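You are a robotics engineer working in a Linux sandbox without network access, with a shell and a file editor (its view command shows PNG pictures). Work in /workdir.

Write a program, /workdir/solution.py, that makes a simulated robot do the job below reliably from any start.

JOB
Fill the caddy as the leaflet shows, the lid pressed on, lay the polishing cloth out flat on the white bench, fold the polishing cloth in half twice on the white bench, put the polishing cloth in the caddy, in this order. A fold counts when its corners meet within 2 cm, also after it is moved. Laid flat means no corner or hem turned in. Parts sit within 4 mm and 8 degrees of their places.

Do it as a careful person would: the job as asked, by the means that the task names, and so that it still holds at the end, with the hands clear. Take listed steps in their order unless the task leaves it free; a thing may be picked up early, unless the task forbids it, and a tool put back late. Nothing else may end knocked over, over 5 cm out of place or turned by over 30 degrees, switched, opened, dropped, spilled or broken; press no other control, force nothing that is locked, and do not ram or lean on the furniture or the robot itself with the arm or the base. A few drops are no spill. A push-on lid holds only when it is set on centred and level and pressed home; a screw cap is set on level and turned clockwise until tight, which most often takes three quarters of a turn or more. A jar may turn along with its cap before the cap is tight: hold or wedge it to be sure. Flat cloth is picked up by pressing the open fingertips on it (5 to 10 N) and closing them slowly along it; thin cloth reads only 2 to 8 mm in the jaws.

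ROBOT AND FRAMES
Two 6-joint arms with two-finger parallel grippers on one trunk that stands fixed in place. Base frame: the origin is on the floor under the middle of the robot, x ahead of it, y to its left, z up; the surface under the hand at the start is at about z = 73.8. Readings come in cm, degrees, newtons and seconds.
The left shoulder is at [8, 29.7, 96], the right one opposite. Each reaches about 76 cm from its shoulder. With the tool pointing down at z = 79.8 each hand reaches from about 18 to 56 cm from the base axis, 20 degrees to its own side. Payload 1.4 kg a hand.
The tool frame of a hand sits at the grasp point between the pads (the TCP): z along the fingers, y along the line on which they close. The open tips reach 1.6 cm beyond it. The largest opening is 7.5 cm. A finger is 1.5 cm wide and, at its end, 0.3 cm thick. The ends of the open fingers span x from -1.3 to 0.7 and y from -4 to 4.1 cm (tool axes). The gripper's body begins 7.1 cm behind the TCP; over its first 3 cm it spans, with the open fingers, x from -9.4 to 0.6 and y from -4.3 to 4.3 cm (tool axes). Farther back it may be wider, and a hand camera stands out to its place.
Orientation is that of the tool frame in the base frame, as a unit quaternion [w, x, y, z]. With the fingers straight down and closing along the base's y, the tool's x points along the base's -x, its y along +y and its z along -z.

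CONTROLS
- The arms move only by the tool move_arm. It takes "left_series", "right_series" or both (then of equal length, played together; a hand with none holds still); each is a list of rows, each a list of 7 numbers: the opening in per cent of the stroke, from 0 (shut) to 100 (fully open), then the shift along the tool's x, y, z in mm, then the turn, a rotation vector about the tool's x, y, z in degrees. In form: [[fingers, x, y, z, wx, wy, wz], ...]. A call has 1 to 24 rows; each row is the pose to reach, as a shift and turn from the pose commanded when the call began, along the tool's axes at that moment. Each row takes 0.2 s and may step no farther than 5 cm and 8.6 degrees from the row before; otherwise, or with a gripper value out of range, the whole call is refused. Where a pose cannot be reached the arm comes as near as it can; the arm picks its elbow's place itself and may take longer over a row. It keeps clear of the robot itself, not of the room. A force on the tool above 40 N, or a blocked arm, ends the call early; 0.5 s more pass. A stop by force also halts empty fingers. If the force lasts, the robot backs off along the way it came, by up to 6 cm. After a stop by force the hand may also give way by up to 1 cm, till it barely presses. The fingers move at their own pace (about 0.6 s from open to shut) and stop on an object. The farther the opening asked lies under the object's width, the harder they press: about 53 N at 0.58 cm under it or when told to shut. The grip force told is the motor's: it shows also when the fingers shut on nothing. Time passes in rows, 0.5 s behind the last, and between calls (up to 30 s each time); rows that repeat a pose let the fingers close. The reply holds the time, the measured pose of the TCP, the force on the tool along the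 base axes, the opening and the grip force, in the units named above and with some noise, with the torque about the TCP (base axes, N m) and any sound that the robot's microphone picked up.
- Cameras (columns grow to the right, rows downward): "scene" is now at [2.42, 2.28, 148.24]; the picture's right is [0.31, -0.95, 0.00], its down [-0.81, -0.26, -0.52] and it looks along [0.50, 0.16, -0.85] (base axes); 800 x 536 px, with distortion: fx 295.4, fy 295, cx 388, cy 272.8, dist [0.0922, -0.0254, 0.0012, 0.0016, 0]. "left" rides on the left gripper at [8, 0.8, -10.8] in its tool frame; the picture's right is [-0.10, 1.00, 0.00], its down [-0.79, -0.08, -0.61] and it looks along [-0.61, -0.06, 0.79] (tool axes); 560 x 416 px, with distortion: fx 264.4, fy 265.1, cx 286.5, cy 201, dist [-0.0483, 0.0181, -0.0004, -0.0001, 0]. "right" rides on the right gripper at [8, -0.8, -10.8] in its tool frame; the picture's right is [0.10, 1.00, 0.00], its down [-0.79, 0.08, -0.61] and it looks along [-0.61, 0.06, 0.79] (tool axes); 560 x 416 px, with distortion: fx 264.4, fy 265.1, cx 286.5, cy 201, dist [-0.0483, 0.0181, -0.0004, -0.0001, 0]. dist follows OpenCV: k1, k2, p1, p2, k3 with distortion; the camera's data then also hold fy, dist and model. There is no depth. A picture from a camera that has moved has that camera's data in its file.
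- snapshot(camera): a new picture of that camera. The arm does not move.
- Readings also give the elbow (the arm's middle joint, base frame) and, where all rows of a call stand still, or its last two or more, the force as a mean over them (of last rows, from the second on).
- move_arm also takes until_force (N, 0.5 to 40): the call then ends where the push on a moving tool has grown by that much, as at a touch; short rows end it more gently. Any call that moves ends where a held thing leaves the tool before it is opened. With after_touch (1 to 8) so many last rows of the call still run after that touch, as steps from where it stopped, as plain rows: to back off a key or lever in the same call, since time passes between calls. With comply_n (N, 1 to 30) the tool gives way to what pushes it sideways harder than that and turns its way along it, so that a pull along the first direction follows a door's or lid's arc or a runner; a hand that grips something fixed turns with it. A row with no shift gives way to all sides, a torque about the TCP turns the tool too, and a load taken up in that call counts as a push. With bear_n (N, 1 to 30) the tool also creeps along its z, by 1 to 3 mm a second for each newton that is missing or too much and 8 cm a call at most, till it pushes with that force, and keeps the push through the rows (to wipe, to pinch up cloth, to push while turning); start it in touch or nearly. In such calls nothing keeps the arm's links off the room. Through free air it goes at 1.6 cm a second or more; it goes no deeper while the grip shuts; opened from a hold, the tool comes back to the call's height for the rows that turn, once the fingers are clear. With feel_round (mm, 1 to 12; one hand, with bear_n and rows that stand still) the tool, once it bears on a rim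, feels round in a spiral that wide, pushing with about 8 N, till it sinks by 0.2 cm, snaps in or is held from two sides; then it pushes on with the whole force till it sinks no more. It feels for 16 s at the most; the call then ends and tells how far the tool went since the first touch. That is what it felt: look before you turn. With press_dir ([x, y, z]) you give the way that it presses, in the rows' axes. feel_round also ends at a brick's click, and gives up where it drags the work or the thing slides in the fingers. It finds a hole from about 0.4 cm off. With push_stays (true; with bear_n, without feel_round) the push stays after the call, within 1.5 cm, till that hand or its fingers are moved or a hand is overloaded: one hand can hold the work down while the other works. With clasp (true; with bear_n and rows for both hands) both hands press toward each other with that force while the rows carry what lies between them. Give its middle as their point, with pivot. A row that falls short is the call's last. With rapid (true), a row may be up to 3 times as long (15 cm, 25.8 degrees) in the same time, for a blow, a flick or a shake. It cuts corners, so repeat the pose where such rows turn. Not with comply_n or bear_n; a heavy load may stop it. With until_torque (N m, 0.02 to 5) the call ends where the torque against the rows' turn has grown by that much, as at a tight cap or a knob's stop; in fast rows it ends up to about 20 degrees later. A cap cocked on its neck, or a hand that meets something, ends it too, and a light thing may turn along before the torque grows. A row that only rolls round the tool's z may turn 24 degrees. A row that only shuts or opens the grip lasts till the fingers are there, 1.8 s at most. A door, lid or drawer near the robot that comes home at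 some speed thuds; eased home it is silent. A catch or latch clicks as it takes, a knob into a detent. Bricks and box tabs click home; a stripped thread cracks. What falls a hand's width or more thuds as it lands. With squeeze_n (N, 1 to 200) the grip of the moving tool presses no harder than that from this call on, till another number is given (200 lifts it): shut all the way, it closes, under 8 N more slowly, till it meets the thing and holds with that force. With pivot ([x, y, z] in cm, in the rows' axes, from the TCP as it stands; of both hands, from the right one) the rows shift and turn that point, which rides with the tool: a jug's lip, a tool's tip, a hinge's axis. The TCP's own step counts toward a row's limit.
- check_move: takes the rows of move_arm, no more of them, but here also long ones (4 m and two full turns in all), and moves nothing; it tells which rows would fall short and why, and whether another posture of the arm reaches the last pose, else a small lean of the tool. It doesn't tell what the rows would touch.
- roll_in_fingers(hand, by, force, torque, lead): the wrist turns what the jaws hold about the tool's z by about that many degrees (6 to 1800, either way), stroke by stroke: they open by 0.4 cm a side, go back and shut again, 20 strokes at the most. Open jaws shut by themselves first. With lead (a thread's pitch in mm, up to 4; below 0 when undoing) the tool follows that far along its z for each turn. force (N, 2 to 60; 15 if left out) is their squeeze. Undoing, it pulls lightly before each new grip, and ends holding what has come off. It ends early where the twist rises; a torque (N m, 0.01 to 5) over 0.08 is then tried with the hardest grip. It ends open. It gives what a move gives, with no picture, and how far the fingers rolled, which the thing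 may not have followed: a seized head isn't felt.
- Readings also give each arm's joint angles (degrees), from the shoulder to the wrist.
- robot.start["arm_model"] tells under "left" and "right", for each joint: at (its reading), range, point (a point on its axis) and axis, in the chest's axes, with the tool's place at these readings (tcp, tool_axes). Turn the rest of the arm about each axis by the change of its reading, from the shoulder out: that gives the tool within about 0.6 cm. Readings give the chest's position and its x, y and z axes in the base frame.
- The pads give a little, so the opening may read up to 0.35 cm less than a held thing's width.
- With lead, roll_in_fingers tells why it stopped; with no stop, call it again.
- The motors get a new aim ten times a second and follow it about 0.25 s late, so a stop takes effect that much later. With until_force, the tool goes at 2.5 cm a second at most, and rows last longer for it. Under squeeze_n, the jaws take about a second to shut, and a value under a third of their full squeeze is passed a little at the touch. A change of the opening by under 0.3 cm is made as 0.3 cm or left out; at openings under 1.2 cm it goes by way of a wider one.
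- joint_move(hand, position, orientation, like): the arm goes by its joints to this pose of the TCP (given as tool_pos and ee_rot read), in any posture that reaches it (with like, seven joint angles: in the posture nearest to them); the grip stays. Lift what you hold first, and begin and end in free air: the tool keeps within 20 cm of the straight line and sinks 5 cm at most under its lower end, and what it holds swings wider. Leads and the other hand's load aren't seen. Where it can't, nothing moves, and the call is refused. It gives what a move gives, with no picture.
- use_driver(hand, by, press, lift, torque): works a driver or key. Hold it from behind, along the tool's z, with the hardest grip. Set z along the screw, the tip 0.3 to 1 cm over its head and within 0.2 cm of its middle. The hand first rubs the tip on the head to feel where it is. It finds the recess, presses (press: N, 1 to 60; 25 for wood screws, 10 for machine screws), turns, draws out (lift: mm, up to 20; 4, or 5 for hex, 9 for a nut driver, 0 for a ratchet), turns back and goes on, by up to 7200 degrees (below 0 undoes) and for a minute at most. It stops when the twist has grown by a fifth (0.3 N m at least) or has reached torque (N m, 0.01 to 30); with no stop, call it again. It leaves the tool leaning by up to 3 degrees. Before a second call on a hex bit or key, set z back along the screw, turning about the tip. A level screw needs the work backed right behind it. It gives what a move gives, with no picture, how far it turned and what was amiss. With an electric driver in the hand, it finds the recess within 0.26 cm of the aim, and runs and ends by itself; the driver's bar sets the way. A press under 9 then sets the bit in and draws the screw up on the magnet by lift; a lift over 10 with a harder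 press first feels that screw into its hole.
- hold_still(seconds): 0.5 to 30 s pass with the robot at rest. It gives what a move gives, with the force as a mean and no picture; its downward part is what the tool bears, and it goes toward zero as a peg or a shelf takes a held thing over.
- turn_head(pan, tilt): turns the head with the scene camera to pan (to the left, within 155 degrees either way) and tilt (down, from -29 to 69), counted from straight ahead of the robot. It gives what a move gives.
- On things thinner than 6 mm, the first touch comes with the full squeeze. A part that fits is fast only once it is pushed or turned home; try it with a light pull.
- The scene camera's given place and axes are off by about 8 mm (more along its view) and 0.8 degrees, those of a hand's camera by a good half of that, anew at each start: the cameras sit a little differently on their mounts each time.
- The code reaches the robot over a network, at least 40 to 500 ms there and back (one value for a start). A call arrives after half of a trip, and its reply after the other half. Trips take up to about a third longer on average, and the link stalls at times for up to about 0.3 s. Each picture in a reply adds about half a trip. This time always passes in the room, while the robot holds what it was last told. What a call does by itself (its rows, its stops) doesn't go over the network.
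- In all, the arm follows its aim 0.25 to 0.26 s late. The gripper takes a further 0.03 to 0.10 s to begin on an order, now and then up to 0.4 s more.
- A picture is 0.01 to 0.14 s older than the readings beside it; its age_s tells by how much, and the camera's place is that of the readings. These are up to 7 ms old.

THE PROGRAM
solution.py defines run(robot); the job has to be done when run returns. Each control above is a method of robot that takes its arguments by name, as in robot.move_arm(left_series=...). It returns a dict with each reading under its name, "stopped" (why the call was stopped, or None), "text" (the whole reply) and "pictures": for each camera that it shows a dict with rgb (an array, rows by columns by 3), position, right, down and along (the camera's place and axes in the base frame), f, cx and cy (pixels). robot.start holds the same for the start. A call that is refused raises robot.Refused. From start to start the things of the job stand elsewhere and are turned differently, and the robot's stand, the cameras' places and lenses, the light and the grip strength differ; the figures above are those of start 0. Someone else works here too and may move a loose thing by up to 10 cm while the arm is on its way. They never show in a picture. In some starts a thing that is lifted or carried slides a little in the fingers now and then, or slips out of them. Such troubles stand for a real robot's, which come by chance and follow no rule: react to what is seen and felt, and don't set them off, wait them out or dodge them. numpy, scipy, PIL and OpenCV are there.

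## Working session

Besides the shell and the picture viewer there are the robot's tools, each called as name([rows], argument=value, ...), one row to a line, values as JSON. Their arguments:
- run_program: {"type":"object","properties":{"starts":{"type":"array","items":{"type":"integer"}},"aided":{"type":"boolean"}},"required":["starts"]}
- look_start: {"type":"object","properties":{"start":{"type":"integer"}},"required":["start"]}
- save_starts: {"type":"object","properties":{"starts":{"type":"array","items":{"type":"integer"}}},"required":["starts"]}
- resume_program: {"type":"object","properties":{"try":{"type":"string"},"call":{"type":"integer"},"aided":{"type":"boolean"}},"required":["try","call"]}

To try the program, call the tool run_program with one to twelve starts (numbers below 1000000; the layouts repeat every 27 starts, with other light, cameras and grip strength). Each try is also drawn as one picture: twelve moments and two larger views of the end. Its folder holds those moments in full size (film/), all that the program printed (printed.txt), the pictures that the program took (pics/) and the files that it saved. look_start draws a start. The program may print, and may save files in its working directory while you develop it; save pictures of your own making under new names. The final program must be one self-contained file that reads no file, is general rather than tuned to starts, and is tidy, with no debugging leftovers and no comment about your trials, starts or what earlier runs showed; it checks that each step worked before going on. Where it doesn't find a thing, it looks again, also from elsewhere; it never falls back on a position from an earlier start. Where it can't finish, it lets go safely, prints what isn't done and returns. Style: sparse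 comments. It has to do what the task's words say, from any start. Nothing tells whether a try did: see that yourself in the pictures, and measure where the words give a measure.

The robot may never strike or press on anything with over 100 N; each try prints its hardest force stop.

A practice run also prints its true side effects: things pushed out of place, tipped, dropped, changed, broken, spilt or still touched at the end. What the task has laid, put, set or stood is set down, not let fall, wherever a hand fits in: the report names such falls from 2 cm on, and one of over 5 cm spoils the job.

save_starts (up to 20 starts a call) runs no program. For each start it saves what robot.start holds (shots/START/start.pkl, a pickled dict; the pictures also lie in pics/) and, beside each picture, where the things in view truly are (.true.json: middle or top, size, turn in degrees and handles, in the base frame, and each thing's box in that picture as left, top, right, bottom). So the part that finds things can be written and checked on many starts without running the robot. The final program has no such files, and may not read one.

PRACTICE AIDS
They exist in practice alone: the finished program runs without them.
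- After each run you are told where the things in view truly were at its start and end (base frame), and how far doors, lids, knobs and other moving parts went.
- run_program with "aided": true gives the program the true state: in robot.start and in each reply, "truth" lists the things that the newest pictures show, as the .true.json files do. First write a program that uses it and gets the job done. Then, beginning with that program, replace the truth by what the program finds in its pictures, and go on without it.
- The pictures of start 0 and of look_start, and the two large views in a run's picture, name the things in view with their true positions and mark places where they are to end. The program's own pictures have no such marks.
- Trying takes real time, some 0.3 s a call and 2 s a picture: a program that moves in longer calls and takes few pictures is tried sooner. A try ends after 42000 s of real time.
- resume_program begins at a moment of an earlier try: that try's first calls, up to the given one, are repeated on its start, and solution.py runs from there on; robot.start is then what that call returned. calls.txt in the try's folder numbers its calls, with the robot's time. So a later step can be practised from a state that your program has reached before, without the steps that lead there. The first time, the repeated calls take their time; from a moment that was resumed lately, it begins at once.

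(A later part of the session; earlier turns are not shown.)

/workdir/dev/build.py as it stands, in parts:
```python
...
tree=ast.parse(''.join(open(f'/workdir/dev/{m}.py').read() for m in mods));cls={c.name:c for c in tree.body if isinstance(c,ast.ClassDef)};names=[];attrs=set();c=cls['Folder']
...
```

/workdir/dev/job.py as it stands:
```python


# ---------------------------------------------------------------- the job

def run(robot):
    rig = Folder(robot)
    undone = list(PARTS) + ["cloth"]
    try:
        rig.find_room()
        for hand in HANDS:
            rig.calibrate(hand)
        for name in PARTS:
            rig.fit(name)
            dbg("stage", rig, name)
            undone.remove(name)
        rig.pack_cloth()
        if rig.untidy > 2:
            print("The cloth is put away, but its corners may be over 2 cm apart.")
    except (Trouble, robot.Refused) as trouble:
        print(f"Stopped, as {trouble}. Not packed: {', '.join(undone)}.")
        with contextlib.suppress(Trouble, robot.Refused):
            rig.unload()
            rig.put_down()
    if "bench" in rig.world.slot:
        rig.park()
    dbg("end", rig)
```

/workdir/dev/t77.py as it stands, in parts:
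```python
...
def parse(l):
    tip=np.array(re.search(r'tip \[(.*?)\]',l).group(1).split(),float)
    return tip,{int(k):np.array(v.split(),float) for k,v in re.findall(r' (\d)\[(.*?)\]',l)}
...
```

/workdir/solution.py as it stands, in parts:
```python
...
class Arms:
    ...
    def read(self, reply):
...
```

```bash
cd /workdir/dev; cat > lint.py <<'E'
import ast,builtins,symtable,sys,re,collections
src=open('/workdir/solution.py').read();tree=ast.parse(src)
st=symtable.symtable(src,'s','exec');glob={s.get_name() for s in st.get_symbols() if s.is_assigned() or s.is_imported()}
used=set()
def walk(t):
    for s in t.get_symbols():
        if s.is_referenced() and (s.is_global() or t is st):
            used.add(s.get_name())
            if s.get_name() not in glob and not hasattr(builtins,s.get_name()): print('UNDEFINED',s.get_name(),'in',t.get_name())
    for c in t.get_children(): walk(c)
walk(st)
print('unused globals',sorted(glob-used-{'run'}))
loads={a.attr for a in ast.walk(tree) if isinstance(a,ast.Attribute) and isinstance(a.ctx,ast.Load)}
stores={a.attr for a in ast.walk(tree) if isinstance(a,ast.Attribute) and isinstance(a.ctx,ast.Store)}
meths={}
for c in tree.body:
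    if isinstance(c,ast.ClassDef):
        for f in c.body:
            if isinstance(f,ast.FunctionDef): meths.setdefault(f.name,[]).append(f)
            if isinstance(f,ast.Assign): stores|={n.id for t in f.targets for n in ast.walk(t) if isinstance(n,ast.Name)}
print('unused methods',[m for m in meths if m not in loads and not m.startswith('__')])
print('stored never read',sorted(stores-loads))
selfl={a.attr for a in ast.walk(tree) if isinstance(a,ast.Attribute) and isinstance(a.ctx,ast.Load) and getattr(a.value,'id','') in('self','rig')}
print('self attrs undefined',sorted(selfl-stores-set(meths)))
funcs={f.name:[f] for f in tree.body if isinstance(f,ast.FunctionDef)}
for c in ast.walk(tree):
    if isinstance(c,ast.Call):
        if isinstance(c.func,ast.Attribute) and getattr(c.func.value,'id','')=='self': fs,k=meths.get(c.func.attr),1
        elif isinstance(c.func,ast.Name): fs,k=funcs.get(c.func.id),0
        else: continue
        if not fs or any(isinstance(a,ast.Starred) for a in c.args): continue
        n=len(c.args)+k+len(c.keywords)
        if not any(len(f.args.args)-len(f.args.defaults)<=n and (f.args.vararg or f.args.kwarg or n<=len(f.args.args)) for f in fs): print('ARITY',c.lineno,ast.unparse(c)[:90])
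for f in ast.walk(tree):
    if isinstance(f,ast.FunctionDef):
        L={n.id for n in ast.walk(f) if isinstance(n,ast.Name) and isinstance(n.ctx,ast.Load)};S={n.id for n in ast.walk(f) if isinstance(n,ast.Name) and isinstance(n.ctx,ast.Store)}|{a.arg for a in f.args.args}
        u=S-L-{'_','self'}
        if u: print('unused local',f.name,u)
print('long lines',sum(len(l)>150 for l in src.split('\n')),max(map(len,src.split('\n'))))
E
python build.py final; python lint.py; cat hands.py
```

```text
3157 lines
unused globals ['interpolate', 'optimize']
unused methods ['at_height']
stored never read ['azimuth', 'counts']
self attrs undefined ['aside', 'bank', 'bite', 'end', 'low', 'short', 'start']
unused local edges {'eye'}
unused local smooth {'cost'}
unused local slide {'cost'}
long lines 1 154


# ---------------------------------------------------------------- pinching and carrying cloth

PINCH_TILTS = (0, 12, -12, 24, 35, -24, 46, -35)
LEAST_GAP = 0.07
MARGIN = 1.1
BANK = 50
WIDE = 7.0
FARTHEST = 80
BENCH_FRICTION = 1.1


def lowest_tip(R):
    """From the TCP to where the shut fingers would touch the bench."""
    tips = FINGER_OUTLINE[2:5] * [1, 0, 1] @ R.T
    weight = np.exp((tips[:, 2].min() - tips[:, 2]) / 0.25)
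    return np.r_[(weight @ tips / weight.sum())[:2], tips[:, 2].min()]


def stance_at(point, azimuth, tilt=0.0, bank=0.0):
    return np.r_[point, azimuth, tilt, bank]


def moved(stance, shift):
    return np.r_[stance[:3] + shift, stance[3:]]


def banked(stance, bank):
    return np.r_[stance[:5], bank]


def gone_along(stance, corner, found):
    """The stance, gone along with a corner to where that was found."""
    offset = stance[:3] - corner.point
    point = found.at(offset @ corner.along, offset @ corner.inward)
    return np.r_[point[:2], stance[2], stance[3] + wrap(heading(found.inward) - heading(corner.inward)), stance[4:]]


def drawn_back(stance):
    """From where the hand's camera has the spot in view."""
    return moved(stance, (UP - toward(stance[3]) * np.tan(np.radians(max(stance[4], 0)))) * 5.5)


def withdrawn(stance, outward):
    return moved(stance, outward * 3.8 + UP * 2.0) * [1, 1, 1, 1, 1, 0.7]


def drag_at(corner):
    """The force with which a fingertip sweeps toward a corner, for each newton that it presses."""
    return BENCH_FRICTION * unit(0.27 * corner.inward - corner.along) - UP


class Sweep(namedtuple("Sweep", "start end aside bite bank short low thickness dislike width pointed hand tilt", defaults=[None, False, None, 0])):
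    """A grip that leaves no kink: the lower finger slides along a hem, toward a corner, and gradually under it."""

    def stance(self, corner, along, inward, height, bank):
        point = corner.at(along, inward, height)
        ahead = heading(point - arm_root(self.hand))
        return stance_at(point, ahead + wrap(heading(corner.along) - ahead), self.tilt, bank * corner.spin)

    def opened(self, corner, along, inward, height, bank, gap=WIDE):
        """With the tip of the lower finger at this place."""
        slope = np.radians(bank)
        return self.stance(corner, along, inward + np.cos(slope) * gap / 2, height + np.sin(slope) * (gap / 2 + 0.3), bank)

    def watching(self, corner):
        return self.stance(corner, *((4, -1) if self.width else (-1, 0)), 0, 0)

    def closing(self, corner, gap):
        rise = 1 - 0.7 * gap / WIDE
        return self.opened(corner.pointed() if self.pointed else corner, self.aside,
                           self.bite * np.sqrt(1 + self.pointed) + 0.3 * rise, rise, self.bank, gap)

    def course(self, corner, bank=15, shares=(0, 0.12, 0.42, 0.75, 1)):
        way = [self.opened(corner, self.start + share * (self.end - self.start), np.interp(share, (0.05, 1), (-0.5, self.bite)),
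                           np.interp(share, (0.75, 1), (0, 0.2)), np.interp(share, (0.45, 0.95), (bank, self.bank))) for share in shares]
        return way + [self.closing(corner, WIDE)]

    def holding(self, corner, back, rise, bank):
        """With the held hem over a corner's hem, or some way inward of it and higher."""
        return self.stance(corner.pointed() if self.pointed else corner, self.aside, self.short + back, self.low + rise, bank)


class Pincher(Packer):
    """Works with stances: the fingertips' place, then the tool's azimuth, tilt and bank."""

    def __init__(self, robot):
        super().__init__(robot)
        self.stance, self.wary = {}, 0.0

    def clash(self, between):
        return 0.4 * max(0, 4 + self.wary - between) ** 2 if between > 1.5 else np.inf

    def reach(self, hand, stance):
        """Joint readings for a stance, and how far the fingers have to lean outward to get there."""
        ahead = heading(stance[:3] - arm_root(hand))
        axes = rot_z(np.clip(stance[3] - ahead, -118, 118)) @ rot_x(stance[5]) @ tool_axes(0, stance[4])

        def leaning(lean):
            R = rot_z(ahead) @ rot_y(-lean) @ axes
            T = pose(R, stance[:3] - lowest_tip(R))
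            q = self.solve(hand, T, False)
            slack = np.minimum(q - JOINT_MIN, JOINT_MAX - q)[1:5].min()
            return q, 0.0 if slack > 2.5 else 0.01 + norm((self.world.tool(hand, q) - T)[:3, 3])

        misses = {}
        for lean in range(0, 100, 8):
            q, misses[lean] = leaning(lean)
            if not misses[lean]:
                for less in (4, 2, 1) if lean else ():
                    nearer, miss = leaning(lean - less)
                    q, lean = (q, lean) if miss else (nearer, lean - less)
                return q, lean
        lean = min(misses, key=misses.get)
        return leaning(lean)[0], lean if misses[lean] < 0.1 else np.inf

    def tips(self, hand):
        tool = self.tool(hand)
        return tool[:3, 3] + lowest_tip(tool[:3, :3])

    def eased(self, hand, stance):
        """The stance, banked away from the robot so that it needs less of a lean."""
        away, best = np.sign(left_of(toward(stance[3])) @ (stance[:3] - arm_root(hand))), (np.inf, stance)
        for change in range(0, 64, 4):
            if change < best[0]:
                trial = banked(stance, stance[5] + away * change)
                best = min(best, (change + 2.5 * self.reach(hand, trial)[1], trial), key=by_score)
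        return best[1]

    def strain(self, hand, way, exact):
        """How awkward it is for an arm to pass through these stances, the first ones with no lean. Also gives its balls."""
        qs, cost, inward = [], 0.0, np.sign(way[-1][5]) * left_of(toward(way[-1][3]))
        for stance in [*way, withdrawn(way[-1], -inward)]:
            q, lean = self.reach(hand, stance)
            low = stance[2] < self.world.level + 3.5
            twisted = max(abs(stance[3] - heading(stance[:3] - arm_root(hand))), abs(q[5]) + 2, 100) - 100
            if np.isinf(lean) or (low and twisted > 23) or (len(qs) < exact and lean > 3):
                return np.inf, None
            qs.append(q)
            cost += (lean / (35 if low else 200)) ** 2 + (twisted / (25 if low else 60)) ** 2
        if way[-1][5]:
            fingers = fk(hand, qs[-2])[:3, 2]
            cost += (max(0, abs(way[-1][5]) - np.degrees(np.arctan2(fingers @ inward, -fingers[2]))) / 12) ** 1.5
        room = self.room(hand, qs, 1.5 if way[-1][5] else 4.0, skip=[OTHER[hand], "cloth"]).min()
        if exact > 1:
            room = min(room, *self.room(hand, qs[:exact], WIDE, skip=[OTHER[hand], "cloth"]))
            cost += self.reach(hand, way[-1])[1] / 5
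        if exact:
            hovering = self.reach(hand, drawn_back(way[0]))[0]
            cost += 3 * max(0, -self.room(hand, [hovering], 4.0, skip=[OTHER[hand], "cloth"])[0])
        return (cost + 6 * max(0, 1 + self.wary / 2 - room), [arm_balls(hand, q) for q in qs]) if room > 0.2 else (np.inf, None)

    def choose(self, ways, leeway, pinching=True, flip=0.0, passing=()):
        """Turns each hand within the leeway, and tilts it, so that its way can be gone. Gives (cost, ways)."""
        found = {}
        for hand, way in ways.items():
            way, found[hand] = np.array(way), []
            if norm((way[:, :3] - arm_root(hand)) * LEVEL).max() > FARTHEST:
                return np.inf, None
            roll = way[0, 3] - heading(way[0, :3] - arm_root(hand))
            trials = [(2 * (off / leeway) ** 2 + ((tilt - way[0, 4]) / 45) ** 2 + flip * turn / 180 + (BANK - bank) / 9, off, turn, tilt, bank)
                      for off in np.linspace(-leeway, leeway, 9 if leeway > 30 else 5) for turn in (0, 180)[:1 + pinching]
                      for tilt in PINCH_TILTS for bank in (BANK, 40, 30, 15)[:4 if way[-1, 5] else 1]]
            for cost, off, turn, tilt, bank in sorted(trials):
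                azimuths = way[:, 3] + (wrap(roll + off + turn) - roll if pinching else off)
                banks = np.r_[way[0, 5], np.clip(way[1:, 5], -bank, bank)] * (-1 if turn else 1)
                trial = np.c_[way[:, :3], azimuths, [tilt] * len(way), banks]
                strain, balls = self.strain(hand, trial, pinching)
                strain += max([self.clash(apart(balls[0], other)) for other in passing if balls], default=0)
                if strain < np.inf:
                    found[hand].append((cost + strain, {hand: trial}, balls))
                if len(found[hand]) >= (4 if passing else 16 * len(ways)):
                    break
            if not found[hand]:
                return np.inf, None
        if len(ways) == 1:
            return min(found[hand], key=by_score)[:2]
        best = (np.inf, None)
        for a, b in sorted(itertools.product(*found.values()), key=lambda pair: pair[0][0] + pair[1][0]):
            if a[0] + b[0] < best[0]:
                best = min(best, (a[0] + b[0] + self.clash(min(map(apart, a[2], b[2]))), {**a[1], **b[1]}), key=by_score)
        return best

    def carry(self, ways, step=2.0, free=False):
        """Takes the hands together through their stances."""
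        rows = {hand: [] for hand in ways}
        for goals in zip(*ways.values()):
            changes = np.array([goal - self.stance[hand] for hand, goal in zip(ways, goals)])
            count = int(max(norm(changes[:, :3]).max() / step, np.abs(changes[:, 3:]).max() / 6)) + 1
            for hand, goal in zip(ways, goals):
                between = np.linspace(self.stance[hand], goal, count + 1)[1:]
                rows[hand] += [(self.reach(hand, stance)[0], self.grip[hand]) for stance in between]
                self.stance[hand] = goal
        for hand, series in rows.items() if free else []:
            before, (last, grip) = series[-2][0] if len(series) > 1 else self.q[hand], series.pop()
            series += [(before + share * (last - before), grip) for share in (0.45, 0.8, 1)]
        for _ in range(3):
            why = self.follow(rows, free)
            if not why or "left the tool" not in why:
                break
            done = np.argmin(sum(norm(np.array([q for q, _ in rows[hand]]) - self.q[hand]) for hand in ways))
            rows = {hand: series[done:] for hand, series in rows.items()}
        for hand in ways if why else []:
            self.stance[hand] = np.r_[self.tips(hand), self.stance[hand][3:]]
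        return why

    def hover(self, hand, stance, opening):
        self.stance[hand] = drawn_back(stance)
        if self.travel(hand, self.reach(hand, self.stance[hand])[0], opening):
            self.wary = min(self.wary + 1.5, 4.5)
            raise Slip(f"the {hand} hand didn't get to the cloth")

    def touch(self, hand, stance, force):
        """Sets the fingertips down and presses on."""
        self.carry({hand: [moved(stance, UP * 3), moved(stance, UP * 1.4)]}, 1.2, free=True)
        dbg("touch", self, hand, self.tips(hand) - self.stance[hand][:3])
        if norm((self.tips(hand) - stance[:3]) * LEVEL) > 0.2:
            self.carry({hand: [moved(stance, UP * 1.1)]}, free=True)
        self.carry({hand: [stance]}, 0.5)
        for _ in range(3):
            q = self.reach(hand, stance)[0]
            self.play({hand: [(self.pushing(hand, q, -UP * force), self.grip[hand])] * 2})
            sunk = stance[2] - self.tips(hand)[2]
            if sunk < 0.2:
                break
            stance = moved(stance, -UP * sunk)
        dbg("touch", self, hand, self.tips(hand) - self.stance[hand][:3])

    def bear(self, rows, force, **options):
        """Presses on through each hand's rows of (stance, opening)."""
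        return self.play({hand: [(self.pushing(hand, self.reach(hand, stance)[0], -UP * force), gap) for stance, gap in series]
                          for hand, series in rows.items()}, **options)

    def pinch(self, stances, inward, grip):
        """The outer finger pushes the cloth's edge up against the inner one; then the jaws shut in the air."""
        def closing(stance, gap):
            return moved(stance, inward * (opening - gap) / 2)

        opening = grip.bite + MARGIN
        for hand, stance in stances.items():
            self.touch(hand, stance, grip.force)
        for gap in np.linspace(opening, grip.half, 5)[1:]:
            for _ in range(3):
                if not self.bear({hand: [(closing(stance, gap), gap)] * 2 for hand, stance in stances.items()}, grip.force, squeeze_n=8):
                    break
        dbg("half", self, stances)
        stances = {hand: closing(stance, grip.half) for hand, stance in stances.items()}
        self.stance.update(stances)
        self.carry({hand: [moved(stance, (UP + inward * 0.75) * grip.lift)] for hand, stance in stances.items()}, 1.0)
        self.play({hand: [(self.order[hand], 0.0)] * 2 for hand in stances})
        self.carry({hand: [moved(stance, UP * 2 + inward * 1.5)] for hand, stance in stances.items()}, 1.0)
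        dbg("pinch", self, stances)

    def climbed(self, hand):
        """How much of the lower finger's end the cloth hides."""
        view, tool, run = self.look(hand), self.tool(hand), np.arange(0, 3.5, 0.1)
        pad = np.c_[0.6 + 0 * run, -np.sign(tool[2, 1]) * (WIDE / 2 + 0.05 + 0.08 * run), 1.55 - run]
        return 0.1 * np.sum(sample(yellowness(view), view.project(apply(tool, pad))) > 0.3)

    def wedging(self, grip, corner):
        """Near 1, the drag bends the arm down as much as the bench bends it up, and the fingertip jams."""
        q = self.reach(grip.hand, grip.course(corner)[3])[0]
        rise = jacobian(grip.hand, q)[2]
        return 1 + (rise @ self.give(grip.hand, q, drag_at(corner))) / (rise @ self.give(grip.hand, q, UP))

    def sweep(self, grip, corner, bank, press, least):
        hand, start = grip.hand, grip.course(corner, bank)[0]
        self.grip[hand] = WIDE
        self.touch(hand, start, 4)
        corner = corner.shifted(UP * (self.tips(hand)[2] - start[2]))
        shares = np.linspace(0, 1, 22)
        *stroke, end = grip.course(corner, bank, shares)
        push = np.outer(np.interp(shares, (0.75, 1), (press, 0)), drag_at(corner))
        for part in np.array_split(np.arange(len(stroke)), 4 if self.wedging(grip, corner) > 0.5 else 1):
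            if self.follow({hand: [(self.reach(hand, stroke[k])[0], WIDE) for k in part]}, False, {hand: push[part]}):
                return
            push += UP * 1.8 * max(0, (self.tips(hand) - stroke[part[-1]][:3]) @ corner.along - 0.8)
            dbg("lag", self, float((self.tips(hand) - stroke[part[-1]][:3]) @ corner.along), self.state[hand + "_wrist_force"][2])
        self.stance[hand] = stroke[-1]
        self.carry({hand: [end]}, 0.5)
        climbed = self.climbed(hand)
        dbg("tell", self, "under", hand, corner)
        if climbed >= least:
            self.follow({hand: [(self.reach(hand, grip.closing(corner, gap))[0], gap) for gap in np.linspace(WIDE, 1, 13)]}, False)
            self.stance[hand] = grip.closing(corner, 0)
            self.follow({hand: [(self.reach(hand, self.stance[hand])[0], 0.0)] * 3}, False, squeeze_n=8)
            self.jaws(hand, 0.0)
        dbg("sweep", self, hand, bank, self.gap(hand), float(climbed))

    def has_cloth(self, hand):
        return self.grip[hand] == 0 and self.gap(hand) > LEAST_GAP

    def let_go(self, hands, outward, opening=4.0):
        """Opens the jaws and draws them off the cloth's edge."""
        self.play({hand: [(self.order[hand], opening)] * 2 for hand in hands})
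        ends = {hand: withdrawn(self.stance[hand], outward) for hand in hands}
        self.carry({hand: [end, np.r_[moved(end, UP * 5 - outward * 2)[:5], 0]] for hand, end in ends.items()}, 1.0)

    def vantage(self, hands, eyes, point, passing=()):
        """Takes a hand's camera to the best of these (cost, place), to look at a point. Gives that hand, if any."""
        best = (10, None, None)
        for hand, (cost, eye), turn, dip in itertools.product(hands, eyes, (0, 25, -25, 50, -50), (13, 21)):
            ray = unit(point - eye)
            ahead, aside, up = rot_z(-heading(ray) - turn) @ ray
            R = tool_axes(heading(ray) + turn, np.degrees(np.arctan2(ahead, -up)) - dip)
            q = self.solve(hand, pose(R, eye - R @ self.world.mount(hand)[:3, 3])) if abs(aside) < 0.45 and cost < best[0] else None
            room = 0 if q is None else self.room(hand, [q], STROKE, skip=[OTHER[hand], "cloth"])[0]
            if room > 1.5:
                cost += max(0, 1.5 - self.distance(np.linspace(point + UP, eye, 30), ["cloth"]).min()) + max(0, 3 - room)
                cost += abs(turn) / 100 + (q[5] / 120) ** 2 + np.abs(q - self.q[hand]).max() / 200
                cost += max([self.clash(apart(arm_balls(hand, q), arm_balls(OTHER[hand], other))) for other in passing], default=0)
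                best = min(best, (cost, hand, q), key=by_score)
        _, hand, q = best
        dbg("watch", self, best[0])
        if hand:
            self.park([] if passing else [OTHER[hand]], passing=[q])
            with contextlib.suppress(Blocked):
                return None if self.travel(hand, q, STROKE) else hand

    def make_way(self, ways):
        for hand, way in ways.items() if len(ways) == 1 else []:
            self.park([OTHER[hand]], passing=[self.reach(hand, stance)[0] for stance in way])
```

```bash
cd /workdir/dev; grep -n "ROUNDS\|interpolate\|optimize\|at_height\|\.counts\|\.azimuth" kin.py view.py shapes.py body.py world.py find.py rig.py parts.py outline.py hands.py cloth.py job.py debug.py cdbg.py | cut -c1-170; echo "MAXN = 60; DOWN = 1; LIMIT = 6600" > opt.py; python build.py job opt
```

```text
kin.py:8:from scipy import interpolate, ndimage, optimize, spatial
view.py:39:    def at_height(self, px, z):
shapes.py:169:        self.x, self.information, self.support, self.counts = x, information, support, counts
parts.py:19:        self.azimuth, self.tilt = azimuth, tilt
debug.py:50:        b = a[1]; say('PLAN', a[0], float(b[0]), *((b[1], b[2].tilt, b[2].azimuth, b[3], b[4] is not None and b[4][:3, 3]) if len(b) > 2 else a[2:]))
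cdbg.py:18:    def px(p): a = _DL(rig, v.at_height(v.project(p), rig.world.level)); return np.array([int((a[1] + 1) * S), int((47 - a[0]) * S)])
3357 lines
```

run_program(starts=[228,229,230,231,232,233,234,235,236,237,238,239], aided=true)

```text
start 228: the program ran to its end; ended at 356 s after 240 calls; force stops 0; side effects: none; picture: runs/136_start228/film.png
truly, at the start (base frame, cm): caddy middle [54.9, -23.7, 76.3], turned -92.0 degrees; beeswax tin middle [47.8, -2.1, 77.0], turned 151.0 degrees; round wax brush middle [65.9, 7.0, 80.3], turned -70.0 degrees; small oil flask middle [36.9, 10.6, 79.0], turned -22.0 degrees; cork block middle [43.4, 9.9, 77.2], turned -169.0 degrees; tin lid middle [62.6, 24.2, 75.4], turned 97.0 degrees; polishing cloth middle [47.9, 31.0, 76.6], its own corners [[51.7, 28.7, 74.9], [55.8, 34.8, 76.7], [45.5, 33.2, 80.1], [35.4, 24.7, 74.9]], 26% lying open; white bench top [65.2, 10.0, 74.8], turned -83.0 degrees; caddy top [50.9, -23.6, 75.4], turned -92.0 degrees; black bag middle [29.5, -74.7, 81.2]; sawdust sack middle [49.4, -69.2, 84.0]; brush stand middle [60.0, -3.8, 76.0], turned -83.0 degrees
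truly, at the end (base frame, cm): caddy middle [55.7, -23.8, 76.3], turned -92.0 degrees; beeswax tin middle [66.9, -17.0, 77.6], turned 129.0 degrees; round wax brush middle [59.0, -7.8, 76.0], turned -91.0 degrees; small oil flask middle [36.9, 10.6, 79.0], turned -22.0 degrees; cork block middle [43.4, 9.9, 77.2], turned -169.0 degrees; tin lid middle [66.9, -17.0, 79.5], turned 46.0 degrees; polishing cloth middle [47.9, 31.0, 76.6], its own corners [[51.7, 28.7, 74.9], [55.8, 34.8, 76.7], [45.5, 33.2, 80.1], [35.4, 24.7, 74.9]], 26% lying open; white bench top [65.2, 10.0, 74.8], turned -83.0 degrees; caddy top [51.7, -23.6, 75.4], turned -92.0 degrees
Stopped, as the brush isn't in its place. Not packed: brush, flask, cork, cloth.
 place 231:no hand can bring the brush to its place 232:no hand can bring the brush to its place 233:no hand can bring the brush to its place 234:no hand can bring the brush to its place 235:no hand can bring the brush to its place 236:no hand can bring the brush to its place 237:no hand can bring the brush to its place 238:no hand can bring the brush to its place MEET [ 7.6 14.2] all 22.8 xy 22.8 real 596s

start 229: the program ran to its end; ended at 2933 s after 1343 calls; force stops 0; side effects: wk cloth is still touched; picture: runs/136_start229/film.png
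truly, at the start (base frame, cm): caddy middle [46.6, -20.2, 76.3], turned -76.0 degrees; beeswax tin middle [49.7, 26.5, 77.0], turned -121.0 degrees; round wax brush middle [31.2, -4.3, 80.3], turned 30.0 degrees; small oil flask middle [47.0, 7.0, 78.9], turned -4.0 degrees; cork block middle [35.0, 3.6, 77.2], turned 107.0 degrees; tin lid middle [38.8, 22.8, 75.3], turned -49.0 degrees; polishing cloth middle [34.1, 40.9, 76.7], its own corners [[38.1, 38.1, 74.9], [41.9, 45.0, 76.9], [31.1, 41.5, 80.1], [23.0, 36.2, 74.9]], 21% lying open; white bench top [56.2, 13.3, 74.8], turned -80.0 degrees; caddy top [42.7, -21.1, 75.4], turned -76.0 degrees; brush stand middle [51.7, -0.8, 76.0], turned -80.0 degrees
truly, at the end (base frame, cm): caddy middle [46.6, -20.2, 76.3], turned -76.0 degrees; beeswax tin middle [55.2, -10.6, 77.6], turned -158.0 degrees; round wax brush middle [56.5, -15.7, 80.9], turned -5.0 degrees; small oil flask middle [57.8, -20.1, 79.5], turned 40.0 degrees; cork block middle [58.9, -25.3, 77.8], turned 104.0 degrees; tin lid middle [55.2, -10.6, 79.5], turned -84.0 degrees; polishing cloth middle [12.2, 17.5, 97.7], its own corners [[16.7, 26.3, 89.9], [13.7, 10.3, 103.9], [13.5, 10.5, 105.5], [13.0, 11.4, 106.3]], 16% lying open; white bench top [56.2, 13.3, 74.8], turned -80.0 degrees; caddy top [42.7, -21.1, 75.4], turned -76.0 degrees
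KeyError: 'time'
tin@44 lid@82 brush@114 flask@133 cork@152 a23 a32 a56 a78 a97 a97 a99 F50 G27 G28 v2.5 v1.3 472:the cloth's corners don't meet a28 a39 a40 a52 a42 a97 a96 a96 F49 G26 G26 v1.8 v3.0 854:the cloth's corners don't meet a26 a26 a29 a23 a32 a43 a71 a95 a93 a93 F48 G24 G24 v1.1 v2.3 1308:the cloth's corners don't meet a24 real 6602s

start 230: the program ran to its end; ended at 1072 s after 542 calls; force stops 0; side effects: none; picture: runs/136_start230/film.png
truly, at the start (base frame, cm): caddy middle [50.2, -36.1, 75.8], turned -97.0 degrees; beeswax tin middle [51.2, 0.6, 76.5], turned 15.0 degrees; round wax brush middle [64.7, -13.8, 79.8], turned -127.0 degrees; small oil flask middle [34.9, -18.2, 78.4], turned 148.0 degrees; cork block middle [42.6, -12.4, 76.7], turned 74.0 degrees; tin lid middle [37.1, 2.1, 74.8], turned -96.0 degrees; polishing cloth middle [47.1, 21.7, 76.6], its own corners [[51.0, 19.1, 74.3], [58.5, 24.7, 76.9], [47.0, 27.3, 74.3], [37.0, 15.6, 74.3]], 21% lying open; white bench top [63.0, -1.7, 74.3], turned -94.0 degrees; caddy top [46.2, -35.6, 74.8], turned -97.0 degrees; brush stand middle [55.2, -14.1, 75.5], turned -94.0 degrees
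truly, at the end (base frame, cm): caddy middle [50.2, -36.1, 75.8], turned -97.0 degrees; beeswax tin middle [61.7, -30.1, 77.1], turned -22.0 degrees; round wax brush middle [61.5, -35.3, 80.4], turned -154.0 degrees; small oil flask middle [60.7, -39.7, 79.0], turned 1.0 degrees; cork block middle [59.9, -45.2, 77.3], turned 83.0 degrees; tin lid middle [61.7, -30.1, 78.9], turned -143.0 degrees; polishing cloth middle [46.7, -34.3, 75.3], its own corners [[38.9, -40.2, 75.3], [37.9, -39.4, 75.3], [38.0, -39.4, 75.1], [39.0, -39.9, 75.5]], 26% lying open; white bench top [63.0, -1.7, 74.3], turned -94.0 degrees; caddy top [46.2, -35.6, 74.8], turned -97.0 degrees
tin@40 lid@66 brush@102 flask@148 cork@197 a20 244:the cloth wasn't gripped a21 a30 a76 a101 a101 F52 G27 G26 v0.7 v0.9 G28 v0.7 v1.2 MEET [0.4 0.2] all 1.3 xy 1.3 real 2464s

start 231: the program ran to its end; ended at 843 s after 454 calls; force stops 0; side effects: none; picture: runs/136_start231/film.png
truly, at the start (base frame, cm): caddy middle [42.0, -32.1, 75.7], turned -91.0 degrees; beeswax tin middle [47.7, 8.4, 76.4], turned -109.0 degrees; round wax brush middle [41.1, -14.2, 79.7], turned 171.0 degrees; small oil flask middle [57.3, 1.2, 78.4], turned -19.0 degrees; cork block middle [32.7, -3.9, 76.6], turned -162.0 degrees; tin lid middle [52.4, -6.5, 74.8], turned 87.0 degrees; polishing cloth middle [43.3, 31.1, 76.5], its own corners [[43.6, 26.4, 74.3], [51.1, 28.6, 75.3], [40.0, 34.3, 78.7], [31.0, 33.4, 74.4]], 20% lying open; white bench top [58.6, -1.3, 74.2], turned -89.0 degrees; caddy top [38.0, -32.0, 74.8], turned -91.0 degrees; brush stand middle [51.9, -14.5, 75.4], turned -89.0 degrees
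truly, at the end (base frame, cm): caddy middle [42.0, -32.1, 75.7], turned -91.0 degrees; beeswax tin middle [52.8, -25.2, 77.0], turned -140.0 degrees; round wax brush middle [52.9, -30.3, 80.3], turned 151.0 degrees; small oil flask middle [52.7, -34.9, 79.0], turned 15.0 degrees; cork block middle [52.5, -40.1, 77.2], turned 89.0 degrees; tin lid middle [52.8, -25.2, 78.9], turned 47.0 degrees; polishing cloth middle [38.3, -31.3, 75.6], its own corners [[44.7, -39.7, 74.9], [43.0, -38.6, 75.2], [44.0, -38.0, 74.9], [44.6, -39.4, 76.0]], 26% lying open; white bench top [58.6, -1.3, 74.2], turned -89.0 degrees; caddy top [38.0, -32.0, 74.8], turned -91.0 degrees
tin@63 lid@106 brush@131 flask@150 cork@172 a22 a46 a51 a98 a98 F50 G27 G27 v0.6 v0.5 G28 v0.5 v0.3 MEET [1.1 1.2] all 2.0 xy 2.0 real 2036s

start 232: the program ran to its end; ended at 3149 s after 1315 calls; force stops 0; side effects: none; picture: runs/136_start232/film.png
truly, at the start (base frame, cm): caddy middle [54.6, -19.7, 74.7], turned 94.0 degrees; beeswax tin middle [45.6, 10.5, 75.4], turned 47.0 degrees; round wax brush middle [62.2, 10.4, 78.7], turned 76.0 degrees; small oil flask middle [38.2, 17.0, 77.3], turned -49.0 degrees; cork block middle [54.8, 17.3, 75.6], turned 5.0 degrees; tin lid middle [36.6, 6.4, 73.7], turned 66.0 degrees; polishing cloth middle [34.1, 40.9, 75.7], its own corners [[36.5, 37.6, 73.3], [43.2, 41.5, 75.0], [31.9, 44.9, 77.6], [22.1, 39.5, 73.3]], 18% lying open; white bench top [57.1, 13.8, 73.2], turned -76.0 degrees; caddy top [58.6, -19.4, 73.8], turned 94.0 degrees; brush stand middle [53.6, -0.5, 74.4], turned -76.0 degrees; leaflet middle [74.6, 19.9, 86.4], turned -76.0 degrees
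truly, at the end (base frame, cm): caddy middle [54.6, -19.7, 74.7], turned 94.0 degrees; beeswax tin middle [44.1, -27.5, 76.0], turned 11.0 degrees; round wax brush middle [44.0, -22.4, 79.3], turned 40.0 degrees; small oil flask middle [43.6, -17.9, 77.9], turned -85.0 degrees; cork block middle [43.4, -12.5, 76.2], turned -86.0 degrees; tin lid middle [44.1, -27.5, 77.9], turned 39.0 degrees; polishing cloth middle [41.6, 9.5, 73.8], its own corners [[47.7, 2.1, 74.8], [47.3, 3.1, 73.8], [47.9, 1.6, 73.8], [47.5, 2.4, 73.3]], 26% lying open; white bench top [57.1, 13.8, 73.2], turned -76.0 degrees; caddy top [58.6, -19.4, 73.8], turned 94.0 degrees; brush stand middle [53.0, -0.9, 74.4], turned -69.0 degrees; leaflet middle [74.6, 19.9, 86.4], turned -76.0 degrees
KeyError: 'time'
tin@40 lid@75 brush@108 flask@132 134:the cork wasn't where it had been seen cork@167 a19 a44 a45 a67 350:the cloth wasn't gripped a65 a58 a86 a98 a98 a99 F49 F50 G27 G27 v2.9 v1.5 703:the cloth's corners don't meet a27 a26 a50 a56 a96 a96 F51 G27 G27 v4.0 v1.7 1035:the cloth's corners don't meet a27 a31 a36 a46 a95 a95 F49 G25 real 6601s

start 233: the program ran to its end; ended at 957 s after 480 calls; force stops 0; side effects: none; picture: runs/136_start233/film.png
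truly, at the start (base frame, cm): caddy middle [41.9, -35.9, 76.3], turned -90.0 degrees; beeswax tin middle [45.1, 9.4, 77.0], turned -127.0 degrees; round wax brush middle [41.2, 0.6, 80.3], turned 15.0 degrees; small oil flask middle [40.3, -10.1, 78.9], turned 81.0 degrees; cork block middle [31.9, -0.6, 77.2], turned 77.0 degrees; tin lid middle [58.3, -8.7, 75.3], turned 92.0 degrees; polishing cloth middle [39.4, 28.6, 77.1], its own corners [[43.4, 25.2, 74.8], [49.1, 32.4, 75.9], [39.0, 33.6, 79.9], [27.7, 24.7, 74.9]], 19% lying open; white bench top [54.2, -6.2, 74.8], turned -96.0 degrees; caddy top [37.9, -35.9, 75.3], turned -90.0 degrees; brush stand middle [46.0, -18.4, 76.0], turned -96.0 degrees
truly, at the end (base frame, cm): caddy middle [41.9, -35.9, 76.3], turned -90.0 degrees; beeswax tin middle [52.5, -28.6, 77.6], turned -167.0 degrees; round wax brush middle [52.6, -33.8, 80.9], turned -34.0 degrees; small oil flask middle [52.7, -38.3, 79.5], turned -68.0 degrees; cork block middle [52.7, -43.6, 77.8], turned -90.0 degrees; tin lid middle [52.5, -28.6, 79.4], turned 72.0 degrees; polishing cloth middle [38.0, -35.7, 75.8], its own corners [[43.8, -43.2, 76.2], [43.9, -42.5, 76.7], [45.2, -43.1, 76.1], [45.0, -43.0, 76.6]], 27% lying open; white bench top [54.2, -6.2, 74.8], turned -96.0 degrees; caddy top [37.9, -35.9, 75.3], turned -90.0 degrees
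tin@42 lid@77 brush@102 flask@123 cork@155 a19 a31 a75 a99 a98 F50 G26 G26 v1.2 v0.1 G27 v1.5 v0.7 MEET [0.9 0.5] all 1.6 xy 1.4 real 2378s

start 234: the program ran to its end; ended at 379 s after 240 calls; force stops 0; side effects: none; picture: runs/136_start234/film.png
truly, at the start (base frame, cm): caddy middle [62.0, -22.2, 74.5], turned -97.0 degrees; beeswax tin middle [53.6, 7.9, 75.2], turned 12.0 degrees; round wax brush middle [61.1, 12.1, 78.5], turned -81.0 degrees; small oil flask middle [46.2, 0.5, 77.2], turned 24.0 degrees; cork block middle [72.0, 3.5, 75.4], turned 88.0 degrees; tin lid middle [52.7, 18.2, 73.6], turned -174.0 degrees; polishing cloth middle [44.8, 42.1, 75.8], its own corners [[48.8, 40.7, 73.1], [53.4, 47.9, 74.5], [42.4, 46.8, 74.8], [35.7, 33.5, 73.1]], 17% lying open; white bench top [67.4, 12.2, 73.0], turned -81.0 degrees; caddy top [58.0, -21.7, 73.6], turned -97.0 degrees; black bag middle [34.9, -73.8, 79.4]; sawdust sack middle [54.7, -67.5, 82.2]; brush stand middle [62.7, -1.7, 74.2], turned -81.0 degrees
truly, at the end (base frame, cm): caddy middle [62.1, -22.2, 74.5], turned -97.0 degrees; beeswax tin middle [73.8, -16.4, 75.8], turned -5.0 degrees; round wax brush middle [73.0, -21.5, 79.1], turned -133.0 degrees; small oil flask middle [72.4, -26.0, 77.8], turned 17.0 degrees; cork block middle [72.0, 3.5, 75.4], turned 88.0 degrees; tin lid middle [73.8, -16.4, 77.7], turned 148.0 degrees; polishing cloth middle [44.8, 42.1, 75.8], its own corners [[48.8, 40.7, 73.1], [53.4, 47.9, 74.5], [42.4, 46.8, 74.8], [35.7, 33.5, 73.1]], 17% lying open; white bench top [67.4, 12.2, 73.0], turned -81.0 degrees; caddy top [58.2, -21.7, 73.6], turned -97.0 degrees
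Stopped, as the cork isn't in its place. Not packed: cork, cloth.
k to its place 231:no hand can bring the cork to its place 232:no hand can bring the cork to its place 233:no hand can bring the cork to its place 234:no hand can bring the cork to its place 235:no hand can bring the cork to its place 236:no hand can bring the cork to its place 237:no hand can bring the cork to its place 238:no hand can bring the cork to its place MEET [14.9 11.1] all 22.9 xy 22.8 real 600s

start 235: the program ran to its end; ended at 1812 s after 971 calls; force stops 0; side effects: none; picture: runs/136_start235/film.png
truly, at the start (base frame, cm): caddy middle [44.8, -38.7, 75.9], turned -86.0 degrees; beeswax tin middle [57.2, -14.7, 76.6], turned 81.0 degrees; round wax brush middle [58.4, -0.9, 79.9], turned -18.0 degrees; small oil flask middle [34.5, 8.4, 78.5], turned -97.0 degrees; cork block middle [37.7, -6.4, 76.8], turned -164.0 degrees; tin lid middle [46.6, -6.4, 74.9], turned 155.0 degrees; polishing cloth middle [42.0, 18.4, 76.8], its own corners [[45.0, 15.0, 74.5], [53.0, 18.5, 75.0], [42.2, 22.4, 77.6], [28.8, 17.0, 74.5]], 21% lying open; white bench top [56.6, -7.5, 74.4], turned -96.0 degrees; caddy top [40.8, -39.0, 75.0], turned -86.0 degrees; brush stand middle [48.4, -19.7, 75.6], turned -96.0 degrees
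truly, at the end (base frame, cm): caddy middle [44.8, -38.7, 75.9], turned -86.0 degrees; beeswax tin middle [54.9, -30.9, 77.2], turned 67.0 degrees; round wax brush middle [55.4, -36.0, 80.5], turned -56.0 degrees; small oil flask middle [55.7, -40.5, 79.1], turned 66.0 degrees; cork block middle [56.2, -46.0, 77.4], turned 93.0 degrees; tin lid middle [54.9, -30.9, 79.1], turned 75.0 degrees; polishing cloth middle [41.3, -38.7, 75.6], its own corners [[33.6, -44.9, 75.1], [34.9, -45.5, 75.8], [34.0, -45.1, 75.8], [33.8, -45.2, 75.2]], 25% lying open; white bench top [56.6, -7.5, 74.4], turned -96.0 degrees; caddy top [40.8, -39.0, 75.0], turned -86.0 degrees
tin@37 83:the place for the lid wasn't reached lid@125 brush@169 flask@198 cork@262 a21 a52 a95 a94 a96 a98 541:the cloth's hem wasn't gripped a95 a100 a100 a100 707:the cloth's hem wasn't gripped a99 a99 a99 F51 F51 G27 G27 v0.1 v0.5 G26 v0.4 v1.3 MEET [0.4 1. ] all 1.6 xy 1.4 real 4101s

start 236: the program ran to its end; ended at 2823 s after 1415 calls; force stops 1, the hardest at 40 N; side effects: wk cloth is still touched; picture: runs/136_start236/film.png
truly, at the start (base frame, cm): caddy middle [54.7, -29.8, 75.2], turned -99.0 degrees; beeswax tin middle [55.5, 11.2, 75.9], turned 168.0 degrees; round wax brush middle [65.0, -6.9, 79.2], turned -145.0 degrees; small oil flask middle [67.5, 3.7, 77.8], turned -41.0 degrees; cork block middle [44.9, -8.5, 76.1], turned 156.0 degrees; tin lid middle [49.4, 1.6, 74.2], turned 81.0 degrees; polishing cloth middle [46.5, 22.4, 75.9], its own corners [[51.8, 20.7, 73.8], [56.8, 24.5, 76.4], [46.6, 27.8, 76.7], [34.5, 20.6, 73.8]], 21% lying open; white bench top [63.6, 0.8, 73.7], turned -89.0 degrees; caddy top [50.8, -29.2, 74.3], turned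 -99.0 degrees; brush stand middle [56.9, -12.3, 74.9], turned -89.0 degrees
truly, at the end (base frame, cm): caddy middle [54.7, -29.8, 75.2], turned -99.0 degrees; round wax brush middle [65.7, -29.4, 79.8], turned -163.0 degrees; small oil flask middle [65.2, -33.9, 78.4], turned -30.0 degrees; cork block middle [64.3, -39.2, 76.7], turned 81.0 degrees; tin lid middle [66.4, -24.2, 78.4], turned 43.0 degrees; polishing cloth middle [57.4, 10.8, 74.7], its own corners [[51.5, 6.9, 74.9], [51.2, 5.9, 76.5], [49.8, 6.6, 73.8], [51.3, 8.0, 75.1]], 22% lying open; brush stand middle [56.9, -12.3, 74.9], turned -89.0 degrees; leaflet middle [83.8, 2.8, 87.0], turned -93.0 degrees
KeyError: 'time'
tin@54 lid@83 brush@122 flask@147 cork@169 a20 a62 a97 a97 F50 G25 G25 v0.2 v1.0 G30 v0.9 v1.6 456:the cloth doesn't lie neatly in the caddy a31 a25 a25 a34 a52 a72 a70 745:the cloth wasn't gripped a68 a79 a95 a97 a97 F50 G27 G28 v0.1 v1.1 G36 1061:the cloth doesn't lie neatly in the caddy a37 a38 a48 a94 a94 a98 F49 G25 G26 v1.6 v1.7 1342:the cloth's corners don't meet a26 a26 real 6604s

start 237: the program ran to its end; ended at 1048 s after 499 calls; force stops 0; side effects: none; picture: runs/136_start237/film.png
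truly, at the start (base frame, cm): caddy middle [48.9, -29.8, 76.1], turned 85.0 degrees; beeswax tin middle [57.4, 13.4, 76.8], turned -168.0 degrees; round wax brush middle [56.5, -3.1, 80.1], turned -52.0 degrees; small oil flask middle [39.2, 1.6, 78.7], turned 110.0 degrees; cork block middle [48.6, -1.1, 77.0], turned -41.0 degrees; tin lid middle [36.3, 15.2, 75.1], turned 3.0 degrees; polishing cloth middle [41.7, 32.4, 76.9], its own corners [[44.0, 28.5, 74.7], [51.4, 32.6, 76.4], [41.0, 37.0, 76.0], [31.4, 27.8, 74.7]], 19% lying open; white bench top [59.1, 3.0, 74.6], turned -87.0 degrees; caddy top [52.8, -30.2, 75.2], turned 85.0 degrees; brush stand middle [52.9, -10.3, 75.8], turned -87.0 degrees
truly, at the end (base frame, cm): caddy middle [48.9, -29.8, 76.1], turned 85.0 degrees; beeswax tin middle [37.5, -36.1, 77.4], turned 147.0 degrees; round wax brush middle [37.9, -30.8, 80.7], turned -89.0 degrees; small oil flask middle [38.3, -26.3, 79.3], turned 114.0 degrees; cork block middle [38.8, -21.1, 77.6], turned -95.0 degrees; tin lid middle [37.5, -36.1, 79.3], turned -63.0 degrees; polishing cloth middle [53.3, -30.2, 75.6], its own corners [[59.0, -38.6, 75.5], [59.3, -37.2, 75.9], [59.1, -38.4, 75.4], [59.3, -38.0, 75.5]], 26% lying open; white bench top [59.1, 3.0, 74.6], turned -87.0 degrees; caddy top [52.9, -30.2, 75.2], turned 85.0 degrees
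tin@47 lid@69 brush@111 flask@131 cork@170 a19 a36 a76 a98 a98 F50 G26 G26 v0.4 v0.9 G28 v0.2 v1.5 MEET [0.7 1.3] all 1.5 xy 1.4 real 2247s

start 238: the program ran to its end; ended at 1171 s after 700 calls; force stops 0; side effects: none; picture: runs/136_start238/film.png
truly, at the start (base frame, cm): caddy middle [37.8, -38.7, 75.5], turned -92.0 degrees; beeswax tin middle [59.3, -17.8, 76.2], turned -5.0 degrees; round wax brush middle [40.4, -19.7, 79.5], turned 166.0 degrees; small oil flask middle [34.5, -13.6, 78.1], turned -110.0 degrees; cork block middle [64.3, 2.1, 76.4], turned 156.0 degrees; tin lid middle [40.7, 4.2, 74.5], turned -155.0 degrees; polishing cloth middle [47.4, 19.4, 76.6], its own corners [[50.7, 15.6, 74.1], [56.8, 23.1, 77.0], [46.9, 23.5, 76.4], [34.1, 18.7, 74.1]], 22% lying open; white bench top [58.3, -10.1, 74.0], turned -98.0 degrees; caddy top [33.8, -38.5, 74.6], turned -92.0 degrees; brush stand middle [49.7, -22.1, 75.2], turned -98.0 degrees; leaflet middle [77.9, -15.1, 87.2], turned -100.0 degrees
truly, at the end (base frame, cm): caddy middle [37.8, -38.7, 75.5], turned -92.0 degrees; beeswax tin middle [48.8, -31.7, 76.8], turned -25.0 degrees; round wax brush middle [48.7, -37.0, 80.1], turned 144.0 degrees; small oil flask middle [48.4, -41.5, 78.7], turned 173.0 degrees; cork block middle [48.4, -46.9, 77.0], turned 89.0 degrees; tin lid middle [48.8, -31.7, 78.7], turned 151.0 degrees; polishing cloth middle [33.4, -39.5, 75.6], its own corners [[38.5, -48.2, 76.9], [37.9, -48.2, 76.2], [36.3, -48.6, 75.1], [39.5, -41.8, 74.7]], 24% lying open; white bench top [58.3, -10.1, 74.0], turned -98.0 degrees; caddy top [33.8, -38.5, 74.6], turned -92.0 degrees
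tin@38 156:the place for the lid wasn't reached lid@295 brush@320 flask@346 cork@388 a21 a69 a99 a98 a98 F51 G27 G26 v1.2 v0.6 G25 v0.8 v0.2 MEET [6.8 2. ] all 7.5 xy 7.5 real 2351s

start 239: the program ran to its end; ended at 2946 s after 1349 calls; force stops 0; side effects: wk cloth is still touched; picture: runs/136_start239/film.png
truly, at the start (base frame, cm): caddy middle [40.2, -31.9, 74.9], turned -76.0 degrees; beeswax tin middle [32.4, -8.9, 75.6], turned 139.0 degrees; round wax brush middle [50.6, 0.8, 78.9], turned 162.0 degrees; small oil flask middle [23.0, -8.2, 77.6], turned -94.0 degrees; cork block middle [41.1, -1.0, 75.8], turned 49.0 degrees; tin lid middle [25.3, 3.2, 74.0], turned 42.0 degrees; polishing cloth middle [29.2, 25.9, 75.8], its own corners [[32.8, 21.6, 73.5], [36.8, 27.2, 74.1], [27.1, 28.2, 78.6], [17.3, 21.0, 73.5]], 22% lying open; white bench top [52.4, 2.7, 73.4], turned -84.0 degrees; caddy top [36.3, -32.8, 74.0], turned -76.0 degrees; brush stand middle [46.9, -11.0, 74.6], turned -84.0 degrees; leaflet middle [71.1, -2.4, 86.7], turned -88.0 degrees
truly, at the end (base frame, cm): caddy middle [40.2, -31.9, 74.9], turned -76.0 degrees; cork block middle [52.7, -37.1, 76.4], turned -77.0 degrees; polishing cloth middle [37.4, 17.1, 73.7], its own corners [[48.3, 0.9, 73.5], [50.3, 28.3, 73.5], [32.3, 31.7, 74.0], [30.0, 5.0, 74.8]], 82% lying open; white bench top [52.4, 2.7, 73.4], turned -84.0 degrees; brush stand middle [46.9, -11.0, 74.6], turned -84.0 degrees; leaflet middle [71.1, -2.4, 86.7], turned -88.0 degrees
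KeyError: 'time'
tin@45 lid@74 brush@96 flask@120 cork@166 a21 171:the cloth wasn't where it had been seen a21 a30 a40 a50 a85 a96 a96 447:the cloth's hem wasn't gripped a96 a96 547:the cloth's hem wasn't gripped a95 a99 a99 a99 F49 G25 G26 v2.4 v0.1 773:the cloth's corners don't meet a26 a39 a63 a67 a98 a97 a97 F52 G27 G26 v1.1 v3.7 1093:the cloth's corners don't meet a26 a31 a47 a83 a94 a95 a82 real 6601s
```

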